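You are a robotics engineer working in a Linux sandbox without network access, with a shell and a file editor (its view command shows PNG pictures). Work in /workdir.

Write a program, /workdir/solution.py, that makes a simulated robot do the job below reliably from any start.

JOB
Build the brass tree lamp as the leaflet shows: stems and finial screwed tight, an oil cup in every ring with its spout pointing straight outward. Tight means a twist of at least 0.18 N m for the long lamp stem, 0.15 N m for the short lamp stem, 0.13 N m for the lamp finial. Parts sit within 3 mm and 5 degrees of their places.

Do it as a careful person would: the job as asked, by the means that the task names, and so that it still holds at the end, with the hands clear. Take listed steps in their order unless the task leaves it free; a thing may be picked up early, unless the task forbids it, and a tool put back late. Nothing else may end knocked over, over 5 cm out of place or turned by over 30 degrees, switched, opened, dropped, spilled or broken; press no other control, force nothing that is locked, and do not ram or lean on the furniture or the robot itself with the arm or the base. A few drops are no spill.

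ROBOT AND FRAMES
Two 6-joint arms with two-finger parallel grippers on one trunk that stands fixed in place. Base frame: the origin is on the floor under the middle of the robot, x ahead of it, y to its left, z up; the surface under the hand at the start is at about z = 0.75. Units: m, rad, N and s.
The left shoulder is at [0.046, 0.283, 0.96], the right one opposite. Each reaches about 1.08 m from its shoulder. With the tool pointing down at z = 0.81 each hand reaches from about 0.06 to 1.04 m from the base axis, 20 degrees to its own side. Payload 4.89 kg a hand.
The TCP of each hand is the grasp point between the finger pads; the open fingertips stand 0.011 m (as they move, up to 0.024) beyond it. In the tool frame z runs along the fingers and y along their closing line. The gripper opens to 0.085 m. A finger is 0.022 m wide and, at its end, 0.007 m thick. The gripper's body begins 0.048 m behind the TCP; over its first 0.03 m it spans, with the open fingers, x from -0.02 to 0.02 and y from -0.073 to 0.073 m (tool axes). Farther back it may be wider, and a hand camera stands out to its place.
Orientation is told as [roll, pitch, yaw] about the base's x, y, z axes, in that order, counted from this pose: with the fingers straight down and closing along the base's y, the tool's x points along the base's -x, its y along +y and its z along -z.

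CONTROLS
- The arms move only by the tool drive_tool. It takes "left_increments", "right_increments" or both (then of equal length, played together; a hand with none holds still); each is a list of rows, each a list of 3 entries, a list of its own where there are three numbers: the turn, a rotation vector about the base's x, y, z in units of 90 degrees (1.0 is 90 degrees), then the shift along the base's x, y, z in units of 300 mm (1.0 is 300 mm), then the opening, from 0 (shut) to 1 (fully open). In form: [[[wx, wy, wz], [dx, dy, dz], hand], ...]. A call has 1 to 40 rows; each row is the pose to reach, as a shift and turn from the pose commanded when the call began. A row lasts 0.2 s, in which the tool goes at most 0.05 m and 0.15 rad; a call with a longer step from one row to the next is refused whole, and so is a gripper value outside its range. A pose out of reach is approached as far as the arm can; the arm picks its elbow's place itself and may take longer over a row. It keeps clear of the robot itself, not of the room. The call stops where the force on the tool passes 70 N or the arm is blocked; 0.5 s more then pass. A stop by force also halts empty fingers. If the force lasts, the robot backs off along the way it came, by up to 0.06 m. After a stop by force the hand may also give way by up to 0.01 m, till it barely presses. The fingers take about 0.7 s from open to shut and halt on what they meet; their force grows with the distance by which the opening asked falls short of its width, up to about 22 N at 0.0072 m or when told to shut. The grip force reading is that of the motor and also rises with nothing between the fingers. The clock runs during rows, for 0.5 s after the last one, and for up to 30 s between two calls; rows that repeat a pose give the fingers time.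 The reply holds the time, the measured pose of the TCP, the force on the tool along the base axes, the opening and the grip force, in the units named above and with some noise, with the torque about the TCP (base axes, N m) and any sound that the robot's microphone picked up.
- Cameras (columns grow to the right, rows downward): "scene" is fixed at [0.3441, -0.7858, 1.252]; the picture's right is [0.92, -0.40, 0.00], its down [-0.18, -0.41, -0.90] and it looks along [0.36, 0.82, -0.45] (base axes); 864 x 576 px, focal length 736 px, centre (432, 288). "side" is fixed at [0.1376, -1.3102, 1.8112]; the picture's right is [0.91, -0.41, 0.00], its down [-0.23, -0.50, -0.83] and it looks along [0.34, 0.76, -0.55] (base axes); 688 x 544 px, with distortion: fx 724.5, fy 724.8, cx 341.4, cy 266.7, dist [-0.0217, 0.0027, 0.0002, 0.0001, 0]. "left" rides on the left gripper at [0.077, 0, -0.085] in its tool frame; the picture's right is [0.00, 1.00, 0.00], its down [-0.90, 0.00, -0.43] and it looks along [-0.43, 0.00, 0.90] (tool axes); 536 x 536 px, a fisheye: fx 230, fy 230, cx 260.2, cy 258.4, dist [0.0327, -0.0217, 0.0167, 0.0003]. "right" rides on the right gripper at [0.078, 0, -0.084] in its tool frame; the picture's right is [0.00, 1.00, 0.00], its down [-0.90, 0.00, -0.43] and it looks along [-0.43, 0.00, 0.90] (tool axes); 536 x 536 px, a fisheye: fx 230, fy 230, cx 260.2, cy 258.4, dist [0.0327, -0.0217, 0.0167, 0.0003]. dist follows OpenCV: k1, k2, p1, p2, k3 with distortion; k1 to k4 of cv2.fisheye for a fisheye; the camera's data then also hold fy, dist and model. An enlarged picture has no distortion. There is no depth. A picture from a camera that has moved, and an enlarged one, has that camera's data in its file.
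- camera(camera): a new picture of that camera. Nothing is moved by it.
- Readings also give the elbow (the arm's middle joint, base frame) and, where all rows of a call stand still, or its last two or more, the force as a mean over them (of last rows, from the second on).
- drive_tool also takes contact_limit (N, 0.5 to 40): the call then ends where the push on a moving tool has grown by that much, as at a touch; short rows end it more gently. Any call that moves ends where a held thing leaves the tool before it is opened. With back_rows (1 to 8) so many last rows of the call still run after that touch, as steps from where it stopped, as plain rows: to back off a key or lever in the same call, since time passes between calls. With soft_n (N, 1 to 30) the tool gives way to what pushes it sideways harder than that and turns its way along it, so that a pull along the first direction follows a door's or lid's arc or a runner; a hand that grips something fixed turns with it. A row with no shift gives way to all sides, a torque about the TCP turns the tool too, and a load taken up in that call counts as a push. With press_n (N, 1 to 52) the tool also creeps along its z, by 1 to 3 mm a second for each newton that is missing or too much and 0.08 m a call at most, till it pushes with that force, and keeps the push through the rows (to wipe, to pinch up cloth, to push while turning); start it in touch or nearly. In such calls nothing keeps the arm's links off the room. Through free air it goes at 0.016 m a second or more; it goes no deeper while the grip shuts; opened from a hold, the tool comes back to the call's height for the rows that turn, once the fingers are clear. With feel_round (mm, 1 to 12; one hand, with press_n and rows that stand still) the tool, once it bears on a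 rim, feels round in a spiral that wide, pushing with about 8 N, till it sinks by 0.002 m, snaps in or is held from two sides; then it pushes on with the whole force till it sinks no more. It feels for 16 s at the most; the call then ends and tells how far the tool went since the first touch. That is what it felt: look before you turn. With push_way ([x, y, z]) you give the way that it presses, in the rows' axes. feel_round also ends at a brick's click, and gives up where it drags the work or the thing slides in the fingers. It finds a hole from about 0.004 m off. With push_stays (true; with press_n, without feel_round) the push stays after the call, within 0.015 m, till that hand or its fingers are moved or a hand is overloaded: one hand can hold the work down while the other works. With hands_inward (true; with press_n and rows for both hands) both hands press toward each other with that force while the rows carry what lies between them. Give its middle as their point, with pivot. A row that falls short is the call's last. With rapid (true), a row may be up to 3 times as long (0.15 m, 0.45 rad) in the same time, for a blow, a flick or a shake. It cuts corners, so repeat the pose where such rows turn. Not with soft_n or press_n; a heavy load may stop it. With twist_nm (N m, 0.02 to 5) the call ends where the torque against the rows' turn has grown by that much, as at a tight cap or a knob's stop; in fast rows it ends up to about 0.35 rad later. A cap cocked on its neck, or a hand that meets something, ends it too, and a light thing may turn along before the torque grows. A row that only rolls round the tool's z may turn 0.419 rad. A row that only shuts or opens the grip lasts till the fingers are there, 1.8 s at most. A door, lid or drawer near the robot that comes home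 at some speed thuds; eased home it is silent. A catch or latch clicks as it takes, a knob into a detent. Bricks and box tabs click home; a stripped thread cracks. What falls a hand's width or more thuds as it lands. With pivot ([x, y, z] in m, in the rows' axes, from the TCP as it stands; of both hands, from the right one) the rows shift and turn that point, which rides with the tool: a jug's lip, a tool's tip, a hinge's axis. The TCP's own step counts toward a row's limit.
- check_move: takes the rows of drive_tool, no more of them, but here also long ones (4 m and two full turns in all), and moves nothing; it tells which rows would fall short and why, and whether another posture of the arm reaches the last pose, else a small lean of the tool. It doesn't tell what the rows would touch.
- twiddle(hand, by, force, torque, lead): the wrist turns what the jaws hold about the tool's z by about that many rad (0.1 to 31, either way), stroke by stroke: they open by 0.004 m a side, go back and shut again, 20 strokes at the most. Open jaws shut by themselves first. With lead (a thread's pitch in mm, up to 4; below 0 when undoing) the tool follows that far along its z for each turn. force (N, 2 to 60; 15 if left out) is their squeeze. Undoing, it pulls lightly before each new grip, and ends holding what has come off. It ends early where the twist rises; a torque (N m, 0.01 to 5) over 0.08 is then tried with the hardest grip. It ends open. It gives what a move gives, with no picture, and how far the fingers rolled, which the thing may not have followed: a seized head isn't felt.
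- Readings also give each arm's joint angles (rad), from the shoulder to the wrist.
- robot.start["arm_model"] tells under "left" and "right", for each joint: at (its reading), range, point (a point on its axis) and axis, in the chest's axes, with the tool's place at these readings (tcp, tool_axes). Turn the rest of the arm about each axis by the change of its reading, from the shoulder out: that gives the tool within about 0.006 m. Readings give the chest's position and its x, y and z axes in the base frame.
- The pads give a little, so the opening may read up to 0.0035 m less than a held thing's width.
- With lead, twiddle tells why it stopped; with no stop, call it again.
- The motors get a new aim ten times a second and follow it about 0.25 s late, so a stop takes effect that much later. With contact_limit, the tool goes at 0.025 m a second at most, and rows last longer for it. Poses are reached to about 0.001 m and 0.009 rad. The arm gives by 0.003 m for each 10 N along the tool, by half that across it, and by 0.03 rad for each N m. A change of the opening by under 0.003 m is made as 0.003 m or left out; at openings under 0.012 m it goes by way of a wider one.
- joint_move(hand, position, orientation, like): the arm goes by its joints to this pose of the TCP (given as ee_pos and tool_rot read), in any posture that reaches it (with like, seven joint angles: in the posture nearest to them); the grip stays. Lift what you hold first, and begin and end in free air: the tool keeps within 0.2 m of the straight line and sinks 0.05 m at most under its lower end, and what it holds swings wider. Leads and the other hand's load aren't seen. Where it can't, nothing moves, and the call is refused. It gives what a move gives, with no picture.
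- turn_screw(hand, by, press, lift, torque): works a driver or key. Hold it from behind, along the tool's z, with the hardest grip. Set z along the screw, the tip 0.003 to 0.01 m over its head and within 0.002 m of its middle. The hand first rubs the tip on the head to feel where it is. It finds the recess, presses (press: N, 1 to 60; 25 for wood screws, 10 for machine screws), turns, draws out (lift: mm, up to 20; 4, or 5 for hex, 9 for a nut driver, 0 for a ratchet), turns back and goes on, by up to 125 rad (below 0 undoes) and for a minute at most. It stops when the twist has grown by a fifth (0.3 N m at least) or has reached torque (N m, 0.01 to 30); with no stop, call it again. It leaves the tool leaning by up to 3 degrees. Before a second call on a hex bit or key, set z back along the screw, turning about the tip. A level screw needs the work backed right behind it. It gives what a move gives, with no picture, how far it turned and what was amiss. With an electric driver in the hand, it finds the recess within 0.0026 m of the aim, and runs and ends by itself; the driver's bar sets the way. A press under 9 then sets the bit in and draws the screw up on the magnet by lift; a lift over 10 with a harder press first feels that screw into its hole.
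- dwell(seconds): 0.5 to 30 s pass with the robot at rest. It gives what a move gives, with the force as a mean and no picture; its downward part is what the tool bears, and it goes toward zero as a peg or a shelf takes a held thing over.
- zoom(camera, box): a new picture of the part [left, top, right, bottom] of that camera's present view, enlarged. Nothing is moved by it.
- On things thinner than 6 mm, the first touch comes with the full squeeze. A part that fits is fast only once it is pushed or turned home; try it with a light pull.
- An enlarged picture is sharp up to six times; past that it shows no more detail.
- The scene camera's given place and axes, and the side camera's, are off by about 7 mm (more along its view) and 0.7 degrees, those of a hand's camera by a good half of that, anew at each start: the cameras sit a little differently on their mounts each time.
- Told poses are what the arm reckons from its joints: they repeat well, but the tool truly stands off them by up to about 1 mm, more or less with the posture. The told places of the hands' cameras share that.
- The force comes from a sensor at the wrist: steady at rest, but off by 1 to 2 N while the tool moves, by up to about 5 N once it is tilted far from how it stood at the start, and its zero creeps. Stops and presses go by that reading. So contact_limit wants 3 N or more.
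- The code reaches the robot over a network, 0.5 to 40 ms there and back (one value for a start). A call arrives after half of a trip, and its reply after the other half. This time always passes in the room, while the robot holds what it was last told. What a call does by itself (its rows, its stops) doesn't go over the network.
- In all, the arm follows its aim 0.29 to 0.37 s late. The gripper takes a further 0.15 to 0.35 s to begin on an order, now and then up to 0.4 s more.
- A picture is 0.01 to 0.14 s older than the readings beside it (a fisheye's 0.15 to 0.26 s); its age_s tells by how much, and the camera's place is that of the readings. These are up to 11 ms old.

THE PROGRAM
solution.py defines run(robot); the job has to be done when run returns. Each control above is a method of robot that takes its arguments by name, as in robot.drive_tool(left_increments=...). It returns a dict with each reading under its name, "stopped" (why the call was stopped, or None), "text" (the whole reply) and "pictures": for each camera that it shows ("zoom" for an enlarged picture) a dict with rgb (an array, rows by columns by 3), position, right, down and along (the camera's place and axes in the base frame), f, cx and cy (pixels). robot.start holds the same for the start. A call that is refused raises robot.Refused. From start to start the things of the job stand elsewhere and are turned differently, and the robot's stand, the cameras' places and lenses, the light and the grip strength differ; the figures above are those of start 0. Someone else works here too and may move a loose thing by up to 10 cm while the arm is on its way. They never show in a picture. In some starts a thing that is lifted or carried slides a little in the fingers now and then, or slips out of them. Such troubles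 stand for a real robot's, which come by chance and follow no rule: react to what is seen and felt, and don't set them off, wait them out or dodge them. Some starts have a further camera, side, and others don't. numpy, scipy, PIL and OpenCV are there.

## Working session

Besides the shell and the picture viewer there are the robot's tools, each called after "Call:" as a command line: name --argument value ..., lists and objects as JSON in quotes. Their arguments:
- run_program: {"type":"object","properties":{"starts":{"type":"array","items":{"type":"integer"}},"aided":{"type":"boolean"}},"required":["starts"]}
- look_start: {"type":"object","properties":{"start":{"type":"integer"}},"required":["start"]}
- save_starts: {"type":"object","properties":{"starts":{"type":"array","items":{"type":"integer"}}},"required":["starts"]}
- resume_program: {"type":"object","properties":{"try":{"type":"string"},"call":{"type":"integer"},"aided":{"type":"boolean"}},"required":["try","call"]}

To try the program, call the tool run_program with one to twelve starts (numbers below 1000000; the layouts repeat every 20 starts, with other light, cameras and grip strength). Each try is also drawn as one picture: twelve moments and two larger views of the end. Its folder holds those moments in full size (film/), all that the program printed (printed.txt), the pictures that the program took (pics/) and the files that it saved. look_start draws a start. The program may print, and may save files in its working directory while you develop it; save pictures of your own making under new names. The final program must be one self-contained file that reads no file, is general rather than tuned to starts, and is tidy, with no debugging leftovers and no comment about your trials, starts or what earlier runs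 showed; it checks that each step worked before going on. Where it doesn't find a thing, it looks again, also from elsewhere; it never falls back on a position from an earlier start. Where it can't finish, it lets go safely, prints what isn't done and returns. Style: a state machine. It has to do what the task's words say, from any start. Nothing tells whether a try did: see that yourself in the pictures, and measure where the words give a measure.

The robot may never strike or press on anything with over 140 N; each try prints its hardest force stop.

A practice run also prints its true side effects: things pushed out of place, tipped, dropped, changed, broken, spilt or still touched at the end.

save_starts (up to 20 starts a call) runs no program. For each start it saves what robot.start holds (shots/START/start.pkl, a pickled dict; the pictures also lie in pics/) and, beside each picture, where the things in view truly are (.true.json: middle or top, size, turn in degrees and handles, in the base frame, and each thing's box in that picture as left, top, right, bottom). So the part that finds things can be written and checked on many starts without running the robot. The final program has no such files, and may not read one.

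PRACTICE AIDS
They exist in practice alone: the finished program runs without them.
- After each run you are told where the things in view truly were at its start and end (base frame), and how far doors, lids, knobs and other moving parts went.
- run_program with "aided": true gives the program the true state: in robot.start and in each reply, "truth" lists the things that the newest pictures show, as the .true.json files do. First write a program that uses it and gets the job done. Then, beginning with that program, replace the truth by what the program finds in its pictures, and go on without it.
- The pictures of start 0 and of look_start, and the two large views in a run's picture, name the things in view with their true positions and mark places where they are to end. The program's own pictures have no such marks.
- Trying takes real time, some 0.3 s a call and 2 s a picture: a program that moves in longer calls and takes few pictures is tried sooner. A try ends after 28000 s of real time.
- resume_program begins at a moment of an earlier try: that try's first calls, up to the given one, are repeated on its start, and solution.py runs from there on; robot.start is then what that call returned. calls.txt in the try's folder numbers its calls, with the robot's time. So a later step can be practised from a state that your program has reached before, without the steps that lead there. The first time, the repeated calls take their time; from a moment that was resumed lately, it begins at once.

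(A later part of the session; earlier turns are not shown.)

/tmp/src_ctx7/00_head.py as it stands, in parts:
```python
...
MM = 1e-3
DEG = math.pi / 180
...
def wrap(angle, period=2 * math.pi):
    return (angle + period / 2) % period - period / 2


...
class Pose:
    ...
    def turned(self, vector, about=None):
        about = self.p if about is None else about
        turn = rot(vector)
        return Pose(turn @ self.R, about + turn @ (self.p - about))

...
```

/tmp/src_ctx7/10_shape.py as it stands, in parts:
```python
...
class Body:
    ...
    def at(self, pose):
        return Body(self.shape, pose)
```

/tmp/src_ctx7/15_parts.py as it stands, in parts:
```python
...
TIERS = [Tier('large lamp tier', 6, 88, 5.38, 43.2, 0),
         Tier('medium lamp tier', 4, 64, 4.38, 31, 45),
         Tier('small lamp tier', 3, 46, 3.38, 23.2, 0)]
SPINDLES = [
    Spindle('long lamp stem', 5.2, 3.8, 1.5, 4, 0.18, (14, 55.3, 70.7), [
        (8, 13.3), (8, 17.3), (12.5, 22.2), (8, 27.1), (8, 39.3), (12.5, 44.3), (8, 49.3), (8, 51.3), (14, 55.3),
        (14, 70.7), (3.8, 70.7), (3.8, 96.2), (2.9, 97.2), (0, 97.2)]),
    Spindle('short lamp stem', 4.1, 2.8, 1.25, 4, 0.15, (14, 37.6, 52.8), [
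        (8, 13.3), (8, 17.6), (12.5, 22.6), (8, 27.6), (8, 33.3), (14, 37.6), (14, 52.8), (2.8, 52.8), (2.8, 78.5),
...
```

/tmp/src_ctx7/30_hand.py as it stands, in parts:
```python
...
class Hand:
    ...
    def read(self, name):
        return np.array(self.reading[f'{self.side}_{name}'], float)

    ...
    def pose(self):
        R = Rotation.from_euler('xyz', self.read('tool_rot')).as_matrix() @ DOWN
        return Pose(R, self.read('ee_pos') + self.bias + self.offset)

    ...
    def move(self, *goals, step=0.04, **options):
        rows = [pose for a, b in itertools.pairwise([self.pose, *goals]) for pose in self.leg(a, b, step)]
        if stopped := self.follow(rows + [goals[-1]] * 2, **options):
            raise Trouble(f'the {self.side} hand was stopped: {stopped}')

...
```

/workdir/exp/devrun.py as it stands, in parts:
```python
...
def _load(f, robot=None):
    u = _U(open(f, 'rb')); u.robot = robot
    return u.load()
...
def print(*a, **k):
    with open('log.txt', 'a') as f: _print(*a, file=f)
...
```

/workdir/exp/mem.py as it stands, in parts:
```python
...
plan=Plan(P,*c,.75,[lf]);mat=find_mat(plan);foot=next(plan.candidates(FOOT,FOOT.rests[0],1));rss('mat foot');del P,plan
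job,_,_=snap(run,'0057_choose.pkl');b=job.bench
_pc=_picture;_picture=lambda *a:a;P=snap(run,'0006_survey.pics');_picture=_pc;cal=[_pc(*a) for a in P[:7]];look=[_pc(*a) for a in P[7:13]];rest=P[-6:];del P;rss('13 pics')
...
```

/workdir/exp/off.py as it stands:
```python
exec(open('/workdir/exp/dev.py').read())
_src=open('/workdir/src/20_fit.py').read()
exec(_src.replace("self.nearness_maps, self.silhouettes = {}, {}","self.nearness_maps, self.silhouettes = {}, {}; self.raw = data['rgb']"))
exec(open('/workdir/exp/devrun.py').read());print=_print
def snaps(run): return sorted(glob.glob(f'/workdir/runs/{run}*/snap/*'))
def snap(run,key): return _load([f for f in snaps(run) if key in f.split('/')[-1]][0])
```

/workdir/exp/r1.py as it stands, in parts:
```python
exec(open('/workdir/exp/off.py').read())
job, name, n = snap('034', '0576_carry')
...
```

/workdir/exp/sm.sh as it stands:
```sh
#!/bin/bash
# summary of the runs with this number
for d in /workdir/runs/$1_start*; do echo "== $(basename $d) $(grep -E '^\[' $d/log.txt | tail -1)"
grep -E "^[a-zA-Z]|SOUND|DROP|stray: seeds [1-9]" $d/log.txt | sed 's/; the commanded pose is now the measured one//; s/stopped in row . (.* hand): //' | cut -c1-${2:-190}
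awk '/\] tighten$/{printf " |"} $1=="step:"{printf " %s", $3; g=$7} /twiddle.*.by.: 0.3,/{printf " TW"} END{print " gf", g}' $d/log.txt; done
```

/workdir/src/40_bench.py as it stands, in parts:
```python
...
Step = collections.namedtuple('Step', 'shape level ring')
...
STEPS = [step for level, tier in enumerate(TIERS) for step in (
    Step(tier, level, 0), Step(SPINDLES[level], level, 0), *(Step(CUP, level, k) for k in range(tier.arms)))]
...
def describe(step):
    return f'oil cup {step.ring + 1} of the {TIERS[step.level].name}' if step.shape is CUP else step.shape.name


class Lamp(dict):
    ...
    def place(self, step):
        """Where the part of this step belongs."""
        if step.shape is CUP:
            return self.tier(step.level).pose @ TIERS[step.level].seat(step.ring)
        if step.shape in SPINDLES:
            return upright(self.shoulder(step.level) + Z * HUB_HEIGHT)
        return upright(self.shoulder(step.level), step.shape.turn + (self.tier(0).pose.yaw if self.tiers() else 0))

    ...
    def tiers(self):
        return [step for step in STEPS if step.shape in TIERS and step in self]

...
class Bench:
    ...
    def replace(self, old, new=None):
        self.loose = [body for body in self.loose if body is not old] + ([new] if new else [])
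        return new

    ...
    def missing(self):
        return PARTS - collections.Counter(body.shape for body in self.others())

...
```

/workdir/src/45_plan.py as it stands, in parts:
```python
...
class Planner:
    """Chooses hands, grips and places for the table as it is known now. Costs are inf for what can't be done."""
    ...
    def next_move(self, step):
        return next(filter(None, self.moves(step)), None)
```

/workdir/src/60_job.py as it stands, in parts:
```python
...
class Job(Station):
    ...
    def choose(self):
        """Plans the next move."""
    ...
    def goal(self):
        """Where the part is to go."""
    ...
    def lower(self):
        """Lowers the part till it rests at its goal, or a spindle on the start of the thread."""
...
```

Call:
run_program --starts '[4010,4032,4058,4063,4084,4105,4127,4149]' --aided true

```text
start 4010: the program ran to its end; ended at 1859 s after 532 calls; force stops 0; side effects: none; picture: runs/036_start4010/film.png
truly, at the start (base frame, m): lamp foot middle [0.77, 0.05, 0.81], turned -90.0 degrees; oil cup middle [0.675, -0.109, 0.772], turned -90.0 degrees; oil cup middle [0.675, -0.184, 0.772], turned -90.0 degrees; oil cup middle [0.675, -0.259, 0.772], turned -90.0 degrees; large lamp tier middle [0.75, 0.355, 0.767], turned 0.0 degrees; oil cup middle [0.749, -0.109, 0.772], turned -90.0 degrees; oil cup middle [0.749, -0.184, 0.772], turned -90.0 degrees; medium lamp tier middle [0.91, 0.215, 0.767], turned -70.0 degrees; oil cup middle [0.675, -0.334, 0.772], turned -90.0 degrees; oil cup middle [0.749, -0.259, 0.772], turned -90.0 degrees; oil cup middle [0.749, -0.334, 0.772], turned -90.0 degrees; oil cup middle [0.823, -0.109, 0.772], turned -90.0 degrees; small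 lamp tier middle [0.941, 0.398, 0.767], turned -75.0 degrees; oil cup middle [0.823, -0.184, 0.772], turned -90.0 degrees; oil cup middle [0.823, -0.259, 0.772], turned -90.0 degrees; oil cup middle [0.823, -0.334, 0.772], turned -90.0 degrees
truly, at the end (base frame, m): lamp foot middle [0.769, 0.05, 0.81], turned -91.0 degrees; oil cup middle [0.723, 0.131, 0.85], turned 119.0 degrees; oil cup middle [0.815, -0.029, 0.85], turned -60.0 degrees; oil cup middle [0.721, 0.002, 0.936], turned -135.0 degrees; large lamp tier middle [0.769, 0.05, 0.842], turned -30.0 degrees; oil cup middle [0.861, 0.05, 0.85], turned 0.0 degrees; oil cup middle [0.676, 0.051, 0.85], turned 180.0 degrees; medium lamp tier middle [0.768, 0.05, 0.928], turned -90.0 degrees; oil cup middle [0.744, 0.006, 1.004], turned -120.0 degrees; oil cup middle [0.816, 0.099, 0.936], turned 47.0 degrees; oil cup middle [0.819, 0.05, 1.004], turned 1.0 degrees; oil cup middle [0.815, 0.129, 0.85], turned 59.0 degrees; small lamp tier middle [0.781, 0.05, 0.996], turned -90.0 degrees; oil cup middle [0.722, -0.029, 0.85], turned -120.0 degrees; oil cup middle [0.72, 0.098, 0.936], turned 135.0 degrees; oil cup middle [0.744, 0.094, 1.004], turned 121.0 degrees

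start 4032: the program ran to its end; ended at 1745 s after 505 calls; force stops 0; side effects: none; picture: runs/036_start4032/film.png
truly, at the start (base frame, m): lamp foot middle [0.67, 0.05, 0.81], turned -90.0 degrees; oil cup middle [0.575, -0.109, 0.772], turned -90.0 degrees; oil cup middle [0.575, -0.184, 0.772], turned -90.0 degrees; oil cup middle [0.575, -0.259, 0.772], turned -90.0 degrees; large lamp tier middle [0.65, 0.355, 0.767], turned 0.0 degrees; oil cup middle [0.649, -0.109, 0.772], turned -90.0 degrees; oil cup middle [0.649, -0.184, 0.772], turned -90.0 degrees; medium lamp tier middle [0.81, 0.215, 0.767], turned -70.0 degrees; oil cup middle [0.575, -0.334, 0.772], turned -90.0 degrees; oil cup middle [0.649, -0.259, 0.772], turned -90.0 degrees; oil cup middle [0.649, -0.334, 0.772], turned -90.0 degrees; oil cup middle [0.723, -0.109, 0.772], turned -90.0 degrees; small lamp tier middle [0.841, 0.398, 0.767], turned -75.0 degrees; oil cup middle [0.723, -0.184, 0.772], turned -90.0 degrees; oil cup middle [0.723, -0.259, 0.772], turned -90.0 degrees; oil cup middle [0.723, -0.334, 0.772], turned -90.0 degrees
truly, at the end (base frame, m): lamp foot middle [0.671, 0.05, 0.81], turned -90.0 degrees; oil cup middle [0.623, 0.128, 0.85], turned 122.0 degrees; oil cup middle [0.72, -0.027, 0.85], turned -58.0 degrees; oil cup middle [0.625, 0.0, 0.936], turned -133.0 degrees; large lamp tier middle [0.671, 0.05, 0.842], turned -28.0 degrees; oil cup middle [0.763, 0.054, 0.85], turned 2.0 degrees; oil cup middle [0.579, 0.048, 0.85], turned -178.0 degrees; medium lamp tier middle [0.671, 0.05, 0.928], turned -88.0 degrees; oil cup middle [0.645, 0.093, 1.004], turned 122.0 degrees; oil cup middle [0.717, 0.101, 0.936], turned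 48.0 degrees; oil cup middle [0.722, 0.003, 0.936], turned -43.0 degrees; oil cup middle [0.714, 0.131, 0.85], turned 62.0 degrees; small lamp tier middle [0.683, 0.05, 0.996], turned -88.0 degrees; oil cup middle [0.628, -0.031, 0.85], turned -118.0 degrees; oil cup middle [0.621, 0.097, 0.936], turned 137.0 degrees; oil cup middle [0.722, 0.052, 1.004], turned 2.0 degrees

start 4058: the program ran to its end; ended at 1599 s after 466 calls; force stops 0; side effects: none; picture: runs/036_start4058/film.png
truly, at the start (base frame, m): lamp foot middle [0.71, -0.019, 0.81], turned -80.0 degrees; oil cup middle [0.625, -0.159, 0.772], turned -90.0 degrees; oil cup middle [0.625, -0.234, 0.772], turned -90.0 degrees; oil cup middle [0.625, -0.309, 0.772], turned -90.0 degrees; large lamp tier middle [0.699, 0.306, 0.767], turned 0.0 degrees; oil cup middle [0.699, -0.159, 0.772], turned -90.0 degrees; oil cup middle [0.699, -0.234, 0.772], turned -90.0 degrees; medium lamp tier middle [0.86, 0.165, 0.767], turned -70.0 degrees; oil cup middle [0.625, -0.384, 0.772], turned -90.0 degrees; oil cup middle [0.699, -0.309, 0.772], turned -90.0 degrees; oil cup middle [0.699, -0.384, 0.772], turned -90.0 degrees; oil cup middle [0.773, -0.159, 0.772], turned -90.0 degrees; small lamp tier middle [0.891, 0.348, 0.767], turned -75.0 degrees; oil cup middle [0.773, -0.234, 0.772], turned -90.0 degrees; oil cup middle [0.773, -0.309, 0.772], turned -90.0 degrees; oil cup middle [0.773, -0.384, 0.772], turned -90.0 degrees
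truly, at the end (base frame, m): lamp foot middle [0.71, -0.018, 0.81], turned -80.0 degrees; oil cup middle [0.666, 0.061, 0.85], turned 119.0 degrees; oil cup middle [0.757, -0.099, 0.85], turned -60.0 degrees; oil cup middle [0.661, -0.066, 0.936], turned -136.0 degrees; large lamp tier middle [0.711, -0.019, 0.842], turned -30.0 degrees; oil cup middle [0.803, -0.019, 0.85], turned -1.0 degrees; oil cup middle [0.618, -0.017, 0.85], turned 180.0 degrees; medium lamp tier middle [0.711, -0.019, 0.928], turned -91.0 degrees; oil cup middle [0.687, 0.025, 1.004], turned 119.0 degrees; oil cup middle [0.76, 0.029, 0.936], turned 44.0 degrees; oil cup middle [0.758, -0.069, 0.936], turned -46.0 degrees; oil cup middle [0.757, 0.061, 0.85], turned 60.0 degrees; small lamp tier middle [0.723, -0.019, 0.996], turned -91.0 degrees; oil cup middle [0.664, -0.098, 0.85], turned -121.0 degrees; oil cup middle [0.664, 0.03, 0.936], turned 134.0 degrees; oil cup middle [0.761, -0.02, 1.004], turned -1.0 degrees

start 4063: the program ran to its end; ended at 1523 s after 440 calls; force stops 0; side effects: none; picture: runs/036_start4063/film.png
truly, at the start (base frame, m): lamp foot middle [0.72, 0.0, 0.81], turned -90.0 degrees; oil cup middle [0.625, -0.159, 0.772], turned -90.0 degrees; oil cup middle [0.625, -0.234, 0.772], turned -90.0 degrees; oil cup middle [0.625, -0.309, 0.772], turned -90.0 degrees; large lamp tier middle [0.7, 0.305, 0.767], turned 0.0 degrees; oil cup middle [0.699, -0.159, 0.772], turned -90.0 degrees; oil cup middle [0.699, -0.234, 0.772], turned -90.0 degrees; medium lamp tier middle [0.86, 0.165, 0.767], turned -70.0 degrees; oil cup middle [0.625, -0.384, 0.772], turned -90.0 degrees; oil cup middle [0.699, -0.309, 0.772], turned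 -90.0 degrees; oil cup middle [0.699, -0.384, 0.772], turned -90.0 degrees; oil cup middle [0.773, -0.159, 0.772], turned -90.0 degrees; small lamp tier middle [0.891, 0.348, 0.767], turned -75.0 degrees; oil cup middle [0.773, -0.234, 0.772], turned -90.0 degrees; oil cup middle [0.773, -0.309, 0.772], turned -90.0 degrees; oil cup middle [0.773, -0.384, 0.772], turned -90.0 degrees
truly, at the end (base frame, m): lamp foot middle [0.72, 0.0, 0.81], turned -90.0 degrees; oil cup middle [0.675, 0.08, 0.85], turned 120.0 degrees; oil cup middle [0.767, -0.08, 0.85], turned -60.0 degrees; oil cup middle [0.673, -0.048, 0.936], turned -136.0 degrees; large lamp tier middle [0.721, 0.0, 0.842], turned -30.0 degrees; oil cup middle [0.813, 0.0, 0.85], turned 0.0 degrees; oil cup middle [0.628, 0.0, 0.85], turned 180.0 degrees; medium lamp tier middle [0.721, 0.0, 0.928], turned -90.0 degrees; oil cup middle [0.696, 0.045, 1.004], turned 119.0 degrees; oil cup middle [0.77, 0.048, 0.936], turned 45.0 degrees; oil cup middle [0.769, -0.048, 0.936], turned -45.0 degrees; oil cup middle [0.767, 0.079, 0.85], turned 60.0 degrees; small lamp tier middle [0.732, 0.0, 0.996], turned -91.0 degrees; oil cup middle [0.675, -0.079, 0.85], turned -121.0 degrees; oil cup middle [0.673, 0.049, 0.936], turned 134.0 degrees; oil cup middle [0.771, 0.0, 1.004], turned -1.0 degrees

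start 4084: the program ran to its end; ended at 1939 s after 551 calls; force stops 0; side effects: none; picture: runs/036_start4084/film.png
truly, at the start (base frame, m): lamp foot middle [0.769, -0.071, 0.81], turned 90.0 degrees; oil cup middle [0.625, -0.209, 0.772], turned -90.0 degrees; oil cup middle [0.625, -0.284, 0.772], turned -90.0 degrees; oil cup middle [0.625, -0.359, 0.772], turned -90.0 degrees; large lamp tier middle [0.7, 0.255, 0.767], turned 0.0 degrees; oil cup middle [0.699, -0.209, 0.772], turned -90.0 degrees; oil cup middle [0.699, -0.284, 0.772], turned -90.0 degrees; medium lamp tier middle [0.86, 0.115, 0.767], turned -70.0 degrees; oil cup middle [0.625, -0.434, 0.772], turned -90.0 degrees; oil cup middle [0.699, -0.359, 0.772], turned -90.0 degrees; oil cup middle [0.699, -0.434, 0.772], turned -90.0 degrees; oil cup middle [0.773, -0.209, 0.772], turned -90.0 degrees; small lamp tier middle [0.891, 0.298, 0.767], turned -75.0 degrees; oil cup middle [0.773, -0.284, 0.772], turned -90.0 degrees; oil cup middle [0.773, -0.359, 0.772], turned -90.0 degrees; oil cup middle [0.773, -0.434, 0.772], turned -90.0 degrees
truly, at the end (base frame, m): lamp foot middle [0.769, -0.071, 0.81], turned 90.0 degrees; oil cup middle [0.723, 0.008, 0.85], turned 120.0 degrees; oil cup middle [0.815, -0.151, 0.85], turned -61.0 degrees; oil cup middle [0.721, -0.118, 0.936], turned -136.0 degrees; large lamp tier middle [0.77, -0.071, 0.842], turned -30.0 degrees; oil cup middle [0.816, 0.008, 0.85], turned 60.0 degrees; oil cup middle [0.724, -0.151, 0.85], turned -120.0 degrees; medium lamp tier middle [0.77, -0.071, 0.928], turned -90.0 degrees; oil cup middle [0.744, -0.115, 1.004], turned -120.0 degrees; oil cup middle [0.722, -0.023, 0.936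], turned 135.0 degrees; oil cup middle [0.743, -0.027, 1.004], turned 120.0 degrees; oil cup middle [0.862, -0.072, 0.85], turned 0.0 degrees; small lamp tier middle [0.78, -0.071, 0.996], turned -90.0 degrees; oil cup middle [0.678, -0.071, 0.85], turned -180.0 degrees; oil cup middle [0.819, -0.022, 0.936], turned 45.0 degrees; oil cup middle [0.82, -0.071, 1.004], turned 0.0 degrees

start 4105: the program ran to its end; ended at 1614 s after 483 calls; force stops 0; side effects: none; picture: runs/036_start4105/film.png
truly, at the start (base frame, m): lamp foot middle [0.67, 0.05, 0.81], turned -90.0 degrees; oil cup middle [0.575, -0.109, 0.772], turned -90.0 degrees; oil cup middle [0.575, -0.184, 0.772], turned -90.0 degrees; oil cup middle [0.575, -0.259, 0.772], turned -90.0 degrees; large lamp tier middle [0.65, 0.355, 0.767], turned 0.0 degrees; oil cup middle [0.649, -0.109, 0.772], turned -90.0 degrees; oil cup middle [0.649, -0.184, 0.772], turned -90.0 degrees; medium lamp tier middle [0.81, 0.215, 0.767], turned -70.0 degrees; oil cup middle [0.575, -0.334, 0.772], turned -90.0 degrees; oil cup middle [0.649, -0.259, 0.772], turned -90.0 degrees; oil cup middle [0.649, -0.334, 0.772], turned -90.0 degrees; oil cup middle [0.723, -0.109, 0.772], turned -90.0 degrees; small lamp tier middle [0.841, 0.398, 0.767], turned -75.0 degrees; oil cup middle [0.723, -0.184, 0.772], turned -90.0 degrees; oil cup middle [0.723, -0.259, 0.772], turned -90.0 degrees; oil cup middle [0.723, -0.334, 0.772], turned -90.0 degrees
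truly, at the end (base frame, m): lamp foot middle [0.669, 0.051, 0.81], turned -90.0 degrees; oil cup middle [0.624, 0.131, 0.85], turned 119.0 degrees; oil cup middle [0.715, -0.029, 0.85], turned -60.0 degrees; oil cup middle [0.621, 0.003, 0.936], turned -136.0 degrees; large lamp tier middle [0.67, 0.051, 0.842], turned -30.0 degrees; oil cup middle [0.763, 0.051, 0.85], turned 0.0 degrees; oil cup middle [0.578, 0.052, 0.85], turned 180.0 degrees; medium lamp tier middle [0.67, 0.051, 0.928], turned -91.0 degrees; oil cup middle [0.647, 0.095, 1.004], turned 118.0 degrees; oil cup middle [0.718, 0.098, 0.936], turned 44.0 degrees; oil cup middle [0.718, 0.001, 0.936], turned -46.0 degrees; oil cup middle [0.716, 0.131, 0.85], turned 60.0 degrees; small lamp tier middle [0.681, 0.05, 0.996], turned -92.0 degrees; oil cup middle [0.623, -0.028, 0.85], turned -120.0 degrees; oil cup middle [0.623, 0.1, 0.936], turned 134.0 degrees; oil cup middle [0.72, 0.048, 1.004], turned -2.0 degrees

start 4127: the program ran to its end; ended at 1752 s after 497 calls; force stops 0; side effects: none; picture: runs/036_start4127/film.png
truly, at the start (base frame, m): lamp foot middle [0.67, 0.0, 0.81], turned -90.0 degrees; oil cup middle [0.575, -0.159, 0.772], turned -90.0 degrees; oil cup middle [0.575, -0.234, 0.772], turned -90.0 degrees; oil cup middle [0.575, -0.309, 0.772], turned -90.0 degrees; large lamp tier middle [0.65, 0.305, 0.767], turned 0.0 degrees; oil cup middle [0.649, -0.159, 0.772], turned -90.0 degrees; oil cup middle [0.649, -0.234, 0.772], turned -90.0 degrees; medium lamp tier middle [0.81, 0.165, 0.767], turned -70.0 degrees; oil cup middle [0.575, -0.384, 0.772], turned -90.0 degrees; oil cup middle [0.649, -0.309, 0.772], turned -90.0 degrees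; oil cup middle [0.649, -0.384, 0.772], turned -90.0 degrees; oil cup middle [0.723, -0.159, 0.772], turned -90.0 degrees; small lamp tier middle [0.841, 0.348, 0.767], turned -75.0 degrees; oil cup middle [0.723, -0.234, 0.772], turned -90.0 degrees; oil cup middle [0.723, -0.309, 0.772], turned -90.0 degrees; oil cup middle [0.723, -0.384, 0.772], turned -90.0 degrees
truly, at the end (base frame, m): lamp foot middle [0.671, 0.0, 0.81], turned -90.0 degrees; oil cup middle [0.626, 0.079, 0.85], turned 119.0 degrees; oil cup middle [0.718, -0.08, 0.85], turned -60.0 degrees; oil cup middle [0.622, -0.049, 0.936], turned -136.0 degrees; large lamp tier middle [0.672, 0.0, 0.842], turned -30.0 degrees; oil cup middle [0.764, -0.001, 0.85], turned 0.0 degrees; oil cup middle [0.58, 0.0, 0.85], turned 180.0 degrees; medium lamp tier middle [0.671, -0.001, 0.928], turned -90.0 degrees; oil cup middle [0.646, 0.044, 1.004], turned 120.0 degrees; oil cup middle [0.721, 0.047, 0.936], turned 45.0 degrees; oil cup middle [0.72, -0.049, 0.936], turned -45.0 degrees; oil cup middle [0.718, 0.079, 0.85], turned 60.0 degrees; small lamp tier middle [0.683, 0.0, 0.996], turned -90.0 degrees; oil cup middle [0.626, -0.08, 0.85], turned -120.0 degrees; oil cup middle [0.624, 0.048, 0.936], turned 134.0 degrees; oil cup middle [0.722, -0.001, 1.004], turned 0.0 degrees

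start 4149: the program ran to its end; ended at 1742 s after 508 calls; force stops 0; side effects: none; picture: runs/036_start4149/film.png
truly, at the start (base frame, m): lamp foot middle [0.69, 0.169, 0.81], turned -90.0 degrees; oil cup middle [0.625, -0.009, 0.772], turned -90.0 degrees; oil cup middle [0.625, -0.084, 0.772], turned -90.0 degrees; oil cup middle [0.625, -0.159, 0.772], turned -90.0 degrees; large lamp tier middle [0.7, 0.455, 0.767], turned 0.0 degrees; oil cup middle [0.699, -0.009, 0.772], turned -90.0 degrees; oil cup middle [0.699, -0.084, 0.772], turned -90.0 degrees; medium lamp tier middle [0.86, 0.315, 0.767], turned -70.0 degrees; oil cup middle [0.625, -0.234, 0.772], turned -90.0 degrees; oil cup middle [0.699, -0.159, 0.772], turned -90.0 degrees; oil cup middle [0.699, -0.234, 0.772], turned -90.0 degrees; oil cup middle [0.773, -0.009, 0.772], turned -90.0 degrees; small lamp tier middle [0.891, 0.498, 0.767], turned -75.0 degrees; oil cup middle [0.773, -0.084, 0.772], turned -90.0 degrees; oil cup middle [0.773, -0.159, 0.772], turned -90.0 degrees; oil cup middle [0.773, -0.234, 0.772], turned -90.0 degrees
truly, at the end (base frame, m): lamp foot middle [0.69, 0.17, 0.81], turned -90.0 degrees; oil cup middle [0.737, 0.249, 0.85], turned 60.0 degrees; oil cup middle [0.645, 0.091, 0.85], turned -120.0 degrees; oil cup middle [0.64, 0.216, 0.936], turned 138.0 degrees; large lamp tier middle [0.691, 0.17, 0.842], turned -30.0 degrees; oil cup middle [0.783, 0.169, 0.85], turned 0.0 degrees; oil cup middle [0.599, 0.17, 0.85], turned 179.0 degrees; medium lamp tier middle [0.69, 0.17, 0.928], turned -88.0 degrees; oil cup middle [0.741, 0.169, 1.004], turned 0.0 degrees; oil cup middle [0.736, 0.22, 0.936], turned 47.0 degrees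; oil cup middle [0.74, 0.124, 0.936], turned -43.0 degrees; oil cup middle [0.645, 0.25, 0.85], turned 120.0 degrees; small lamp tier middle [0.702, 0.17, 0.996], turned -90.0 degrees; oil cup middle [0.736, 0.09, 0.85], turned -60.0 degrees; oil cup middle [0.644, 0.12, 0.936], turned -133.0 degrees; oil cup middle [0.665, 0.213, 1.004], turned 120.0 degrees
```

```bash
cd /workdir; exp/sm.sh 036; python3 exp/tq.py 'runs/036*/log.txt'
```

```text
== 036_start4010 [528 t=1824 cpu=278] finish
lift: the left hand was stopped: the held thing left the tool
The lamp is built.
JUDGE [('lamp f', -91.0, 0, 0.81), ('large ', -30.0, 0, 0.842), ('medium', -90.0, 0, 0.928), ('small ', -90.0, 0, 0.996)]
JUDGE cups 12 6:1/-1/0 6:1/0/0 6:0/0/0 6:1/0/0 6:1/-1/0 6:1/0/0 4:0/0/0 4:1/2/0 4:1/0/0 3:0/0/0 3:0/1/0 3:1/1/0
 | TW | TW | TW gf 
== 036_start4032 [501 t=1710 cpu=206] finish
lift: the left hand was stopped: the held thing left the tool
lift: the right hand was stopped: the held thing left the tool
The lamp is built.
JUDGE [('lamp f', -90.0, 0, 0.81), ('large ', -28.0, 0, 0.842), ('medium', -88.0, 0, 0.928), ('small ', -88.0, 0, 0.996)]
JUDGE cups 12 6:1/0/0 6:1/0/0 6:1/0/0 6:1/0/0 6:1/0/0 6:1/0/0 4:1/0/0 4:1/1/0 4:1/0/0 4:0/0/0 3:1/0/0 3:1/0/0
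 | TW | TW | TW gf 
== 036_start4058 [462 t=1564 cpu=193] finish
The lamp is built.
JUDGE [('lamp f', -80.0, 0, 0.81), ('large ', -30.0, 0, 0.842), ('medium', -91.0, 0, 0.928), ('small ', -91.0, 0, 0.996)]
JUDGE cups 12 6:2/-1/0 6:1/0/0 6:1/-1/0 6:1/0/0 6:1/0/0 6:0/-1/0 4:1/0/0 4:1/0/0 4:2/0/0 4:2/0/0 3:2/0/0 3:1/0/0
 | TW | TW 0.23 | TW 0.20 gf 28
== 036_start4063 [436 t=1488 cpu=190] finish
The lamp is built.
JUDGE [('lamp f', -90.0, 0, 0.81), ('large ', -30.0, 0, 0.842), ('medium', -90.0, 0, 0.928), ('small ', -91.0, 0, 0.996)]
JUDGE cups 12 6:1/0/0 6:1/0/0 6:1/0/0 6:0/0/0 6:1/0/0 6:2/-1/0 4:1/-1/0 4:2/0/0 4:1/0/0 4:1/-1/0 3:1/0/0 3:1/0/0
 | TW | TW | TW gf 
== 036_start4084 [547 t=1904 cpu=258] finish
approach: the oil cup is not where it was
The lamp is built.
JUDGE [('lamp f', 90.0, 0, 0.81), ('large ', -30.0, 0, 0.842), ('medium', -90.0, 0, 0.928), ('small ', -90.0, 0, 0.996)]
JUDGE cups 12 6:1/0/0 6:0/-1/0 6:1/0/0 6:1/0/0 6:1/0/0 6:1/0/0 4:1/-1/0 4:1/0/0 4:2/0/0 3:0/0/0 3:1/0/0 3:1/0/0
 | TW | TW | TW gf 
== 036_start4105 [479 t=1580 cpu=204] finish
approach: the oil cup is not where it was
The lamp is built.
JUDGE [('lamp f', -90.0, 0, 0.81), ('large ', -30.0, 0, 0.842), ('medium', -91.0, 0, 0.928), ('small ', -92.0, 0, 0.996)]
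JUDGE cups 12 6:1/-1/0 6:0/0/0 6:2/0/0 6:2/0/0 6:1/0/0 6:1/0/0 4:1/0/0 4:0/0/0 4:2/0/0 4:1/0/0 3:2/0/0 3:1/0/0
 | TW | TW | TW 0.15 0.18 0.19 0.20 gf 24
== 036_start4127 [493 t=1717 cpu=228] finish
lift: the right hand was stopped: the held thing left the tool
    stray: seeds 111 views 5 None 4s
The lamp is built.
JUDGE [('lamp f', -90.0, 0, 0.81), ('large ', -30.0, 0, 0.842), ('medium', -90.0, 0, 0.928), ('small ', -90.0, 0, 0.996)]
JUDGE cups 12 6:1/-1/0 6:1/0/0 6:1/0/0 6:1/0/0 6:1/0/0 6:1/0/0 4:1/-1/0 4:2/0/0 4:1/0/0 4:1/-1/0 3:0/0/0 3:1/0/0
 | TW | TW | TW gf 
== 036_start4149 [504 t=1707 cpu=228] finish
lift: the left hand was stopped: the held thing left the tool
The lamp is built.
JUDGE [('lamp f', -90.0, 0, 0.81), ('large ', -30.0, 0, 0.842), ('medium', -88.0, 0, 0.928), ('small ', -90.0, 0, 0.996)]
JUDGE cups 12 6:1/0/0 6:1/0/0 6:1/0/0 6:1/-1/0 6:1/0/0 6:0/0/0 4:1/1/0 4:1/0/0 4:1/0/0 4:1/0/0 3:1/0/0 3:1/0/0
 | TW | TW | TW gf 
036_start4010
    long   seat TW(0.28,ok,0.0,2)  => [-0.7]
    short  seat TW(0.23,ok,0.0,2)  => [-0.1  0. ]
    lamp f seat TW(0.20,ok,0.017,2)  => [0.  0.1 0.1]
036_start4032
    long   seat TW(0.28,ok,0.0,2)  => [0.]
    short  seat TW(0.23,ok,0.0,2)  => [-0.1 -0.1]
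    lamp f seat TW(0.20,ok,0.0,2)  => [ 0.  -0.1  0. ]
036_start4058
    long   seat TW(0.28,ok,0.0,2)  => [-0.]
    short  seat TW(0.23,None,0.297,1) z0.01 0.23 gf28 => [ 0.1 -0.3]
    lamp f seat TW(0.20,None,0.297,1) z0.01 0.20 gf28 => [-0.1 -0.1 -0.9]
036_start4063
    long   seat TW(0.28,ok,0.0,2)  => [-0.]
    short  seat TW(0.23,ok,0.017,2)  => [-0.1  0. ]
    lamp f seat TW(0.20,ok,0.017,2)  => [ 0.   0.1 -0.6]
036_start4084
    long   seat TW(0.28,ok,0.0,2)  => [-0.1]
    short  seat TW(0.23,ok,0.0,2)  => [-0.1 -0.1]
    lamp f seat TW(0.20,ok,0.0,2)  => [0.3 0.5 0.1]
036_start4105
    long   seat TW(0.28,ok,0.017,2)  => [-0.2]
    short  seat TW(0.23,ok,0.175,2)  => [0.1 0. ]
    lamp f seat TW(0.20,None,0.297,1) z0.03 0.15 0.18 0.19 0.20 gf24 => [ 0.  -0.2 -1.7]
036_start4127
    long   seat TW(0.28,ok,0.07,2)  => [-0.1]
    short  seat TW(0.23,ok,0.0,2)  => [-0.  -0.5]
    lamp f seat TW(0.20,ok,0.0,2)  => [ 0.  -0.1  0.1]
036_start4149
    long   seat TW(0.28,ok,0.0,2)  => [-0.1]
    short  seat TW(0.23,ok,0.017,2)  => [-0.1  0.1]
    lamp f seat TW(0.20,ok,0.017,2)  => [0.  0.  0.1]
```

```bash
cd /workdir && grep -A16 -E "approach . medium" runs/036_start4149/log.txt | cut -c1-200 | tail -24; echo; grep -A18 -E "approach . large" runs/036_start4032/log.txt | cut -c1-200 | tail -24; grep -h "JUDGE \[" runs/0[23]*/log.txt | sed 's/[^-0-9.,]//g' | awk -F, '{print $6+30, $10+90-($6+30), $14+90-($6+30)}' | sort | uniq -c
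```

```text
[253 t=769 cpu=96] approach l medium lamp tier [0.861 0.315 0.767] -> medium lamp tier tilt 0->0 lean 0 w 30
    close: shift [-0.32  0.31  0.  ] turn 0.1 agr 0.75 like 0.92
[256 t=781 cpu=96] grasp
      felt False off goal [-0.18 -0.26 -0.1 ]
[258 t=788 cpu=96] lift
[259 t=790 cpu=96] carry
[260 t=795 cpu=97] aim
    held: shift [ 0.41  0.07 -0.79] turn [-0.1  0.1 -0.2] agr 0.68->0.77 like 0.96
    lamp: shift [-0.13  0.33 -0.11] yaws [-0.1] agr [0.89 0.74 0.62]
[261 t=795 cpu=99] lower
    #265 l 31 rows {'contact_limit': 4.0} -> stopped in row 31 (left hand): touch F[-0.3 -0.3  0.4] T[-0.01 -0.05  0.  ] op 29.1
      felt True off goal [ 0.2  -0.42  1.93]
[265 t=808 cpu=99] release
[267 t=813 cpu=99] check
    lamp: shift [-0.31 -0.31  0.21] yaws [-0.1 47.3] agr [0.88 0.72 0.8  0.82]
[268 t=813 cpu=100] choose
[268 t=813 cpu=103] approach r short lamp stem [ 0.851 -0.074  0.799] -> [ 0.658 -0.074  0.759] tilt 0->0 lean 0 w 28

      wait: Tz 0.000 op 0.0 yaw -2.968
[66 t=187 cpu=43] choose
[66 t=187 cpu=43] search
    plan: [('large lamp tier', [0.649, 0.355, 0.767], 0)]
[76 t=216 cpu=46] choose
[76 t=216 cpu=47] approach l large lamp tier [0.649 0.355 0.767] -> large lamp tier tilt 0->0 lean 0 w 30
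    close: shift [-0.4   0.38  0.  ] turn -0.0 agr 0.78 like 0.89
[78 t=222 cpu=47] grasp
      felt False off goal [ 0.4  -0.79 -0.54]
[80 t=229 cpu=47] lift
[81 t=231 cpu=47] carry
[82 t=236 cpu=47] aim
    held: shift [ 0.18 -0.04  0.6 ] turn [-0.2 -0.2 -7.7] agr 0.10->0.75 like 0.90
    lamp: shift [ 0.15  0.07 -0.13] yaws [] agr [0.81]
[83 t=236 cpu=49] lower
    #87 l 32 rows {'contact_limit': 4.0} -> stopped in row 32 (left hand): touch F[-0.1  0.1 -1.7] T[-0.06 -0.01  0.02] op 29.2
      felt True off goal [0.33 0.01 2.32]
[87 t=249 cpu=49] release
[89 t=253 cpu=49] check
    lamp: shift [ 0.04 -0.15  0.6 ] yaws [2.3] agr [0.88 0.78]
[90 t=253 cpu=50] choose
[90 t=253 cpu=53] approach r long lamp stem [ 0.826 -0.16   0.773] -> [ 0.836 -0.044  0.759] tilt 90->0 lean 60 w 28
    close: shift [-0.41  0.25  0.  ] turn 0.9 agr 0.84 like 0.93
[93 t=268 cpu=53] grasp
      1 -1 -1 -4
      1 -1 -3 16
      1 -1 0 0
      1 -1 1 0
      1 -1 1 2
      1 -2 0 -1
      5 0 -1 -1
      1 0 -1 -2
      2 0 -1 -3
      1 0 -1 -4
      1 0 -2 -7
      1 0 -2 15
      3 0 0 -1
      2 0 0 -2
      8 0 0 0
      2 0 0 1
      2 0 1 -2
      1 0 1 0
      1 0 1 2
      1 0 1 29
      1 0 2 0
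      1 0 2 1
      1 0 20 15
      1 1 -1 -2
      1 1 0 78
      1 2 0 0
```

```bash
cd /workdir && cat > exp/r2.py <<'E'
exec(open('/workdir/exp/off.py').read())
import re
for run in ('036_start4149', '036_start4010', '036_start4032'):
    log = open(f'/workdir/runs/{run}/log.txt').read()
    for f in snaps(run):
        if f.endswith('choose.pkl'):
            job, name, n = _load(f)
            lamp = job.bench.lamp
            step = next((s for s in STEPS if s not in lamp), None)
            if step and step.shape in SPINDLES and not job.bench.missing() and job.move.step and job.move.step.shape in TIERS and step.level:
                t = lamp.tiers()[-1]
                b = lamp.pop(t); job.bench.replace(None, b.at(b.pose.turned(Z * 3 * DEG)))
                t0 = time.time(); m = Planner(job.bench, job.hands).next_move(t)
                print(run, n, describe(t), m and (m.hand.side, m.body.shape.name, m.step and describe(m.step), m.goal.p, round((m.goal.yaw - m.body.pose.yaw) / DEG)), '%.0fs' % (time.time() - t0), flush=True)
E
python3 exp/r2.py; grep -l "has been turned\|tier does not sit" runs/*/log.txt runs/*/printed.txt
```

```text
036_start4149 268 medium lamp tier ('left', 'medium lamp tier', 'medium lamp tier', array([0.69 , 0.17 , 0.921]), -5) 2s
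036_start4149 391 small lamp tier ('left', 'small lamp tier', 'small lamp tier', array([0.691, 0.17 , 0.989]), -3) 0s
036_start4010 268 medium lamp tier ('left', 'medium lamp tier', 'medium lamp tier', array([0.769, 0.051, 0.921]), -3) 2s
036_start4010 418 small lamp tier ('left', 'small lamp tier', 'small lamp tier', array([0.769, 0.05 , 0.989]), -3) 0s
036_start4032 265 medium lamp tier ('left', 'medium lamp tier', 'medium lamp tier', array([0.669, 0.05 , 0.92 ]), -3) 2s
036_start4032 386 small lamp tier ('left', 'small lamp tier', 'small lamp tier', array([0.67 , 0.05 , 0.988]), -3) 1s
runs/016_start5/log.txt
runs/027_start3/log.txt
runs/030_start3141/log.txt
runs/025_start1209/printed.txt
```

```bash
cd /workdir && cat > exp/r3.py <<'E'
exec(open('/workdir/exp/off.py').read())
A=[]
for f in sorted(glob.glob('/workdir/runs/03[06]*/snap/*choose.pkl')+glob.glob('/workdir/runs/03[06]*/snap/*lower.pkl')):
    job, name, n = _load(f)
    lamp = job.bench.lamp
    if lamp.tiers():
        t = lamp.tiers()[-1]
        if Step(SPINDLES[t.level], t.level, 0) not in lamp:
            d = lamp[t].pose.p - lamp.place(t).p
            A.append((np.linalg.norm(d[:2])/MM, d[2]/MM, wrap(lamp[t].pose.yaw - lamp.place(t).yaw, t.shape.period)/DEG))
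A=np.array(A); print(len(A), np.abs(A).max(0), np.percentile(np.abs(A), 90, axis=0)); print(np.sort(A[:,2]).round(1))
E
python3 exp/r3.py
```

```text
211 [0.611 0.    2.388] [0.371 0.    0.458]
[-0.5 -0.5 -0.5 -0.5 -0.5 -0.4 -0.4 -0.4 -0.4 -0.4 -0.4 -0.3 -0.3 -0.3 -0.3 -0.3 -0.3 -0.2 -0.2 -0.2 -0.2 -0.2 -0.2 -0.2 -0.2 -0.2 -0.2 -0.2 -0.1 -0.1 -0.1 -0.1 -0.1 -0.1 -0.1 -0.1 -0.1 -0.1 -0.1
 -0.1 -0.1 -0.1 -0.1 -0.1 -0.1 -0.1 -0.1 -0.1 -0.  -0.  -0.  -0.  -0.  -0.  -0.  -0.  -0.  -0.  -0.  -0.  -0.  -0.  -0.  -0.  -0.  -0.  -0.   0.   0.   0.   0.   0.   0.   0.   0.   0.   0.   0.
  0.   0.   0.   0.   0.   0.   0.   0.   0.   0.   0.   0.   0.   0.   0.   0.   0.   0.   0.   0.   0.   0.   0.   0.   0.   0.   0.   0.   0.   0.   0.   0.   0.   0.   0.   0.   0.   0.   0.
  0.   0.   0.   0.   0.   0.   0.   0.   0.   0.   0.   0.   0.   0.   0.   0.   0.   0.   0.   0.   0.   0.   0.   0.   0.   0.   0.   0.   0.   0.   0.   0.   0.   0.   0.   0.   0.   0.   0.
  0.   0.   0.   0.   0.   0.   0.   0.   0.   0.   0.   0.1  0.1  0.1  0.1  0.1  0.1  0.1  0.1  0.1  0.1  0.1  0.1  0.1  0.1  0.1  0.1  0.1  0.1  0.1  0.1  0.1  0.1  0.2  0.2  0.2  0.2  0.5  0.5
  0.6  0.6  0.6  0.6  0.6  0.7  0.8  0.8  0.8  0.8  0.8  0.8  2.3  2.4  2.4  2.4]
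```

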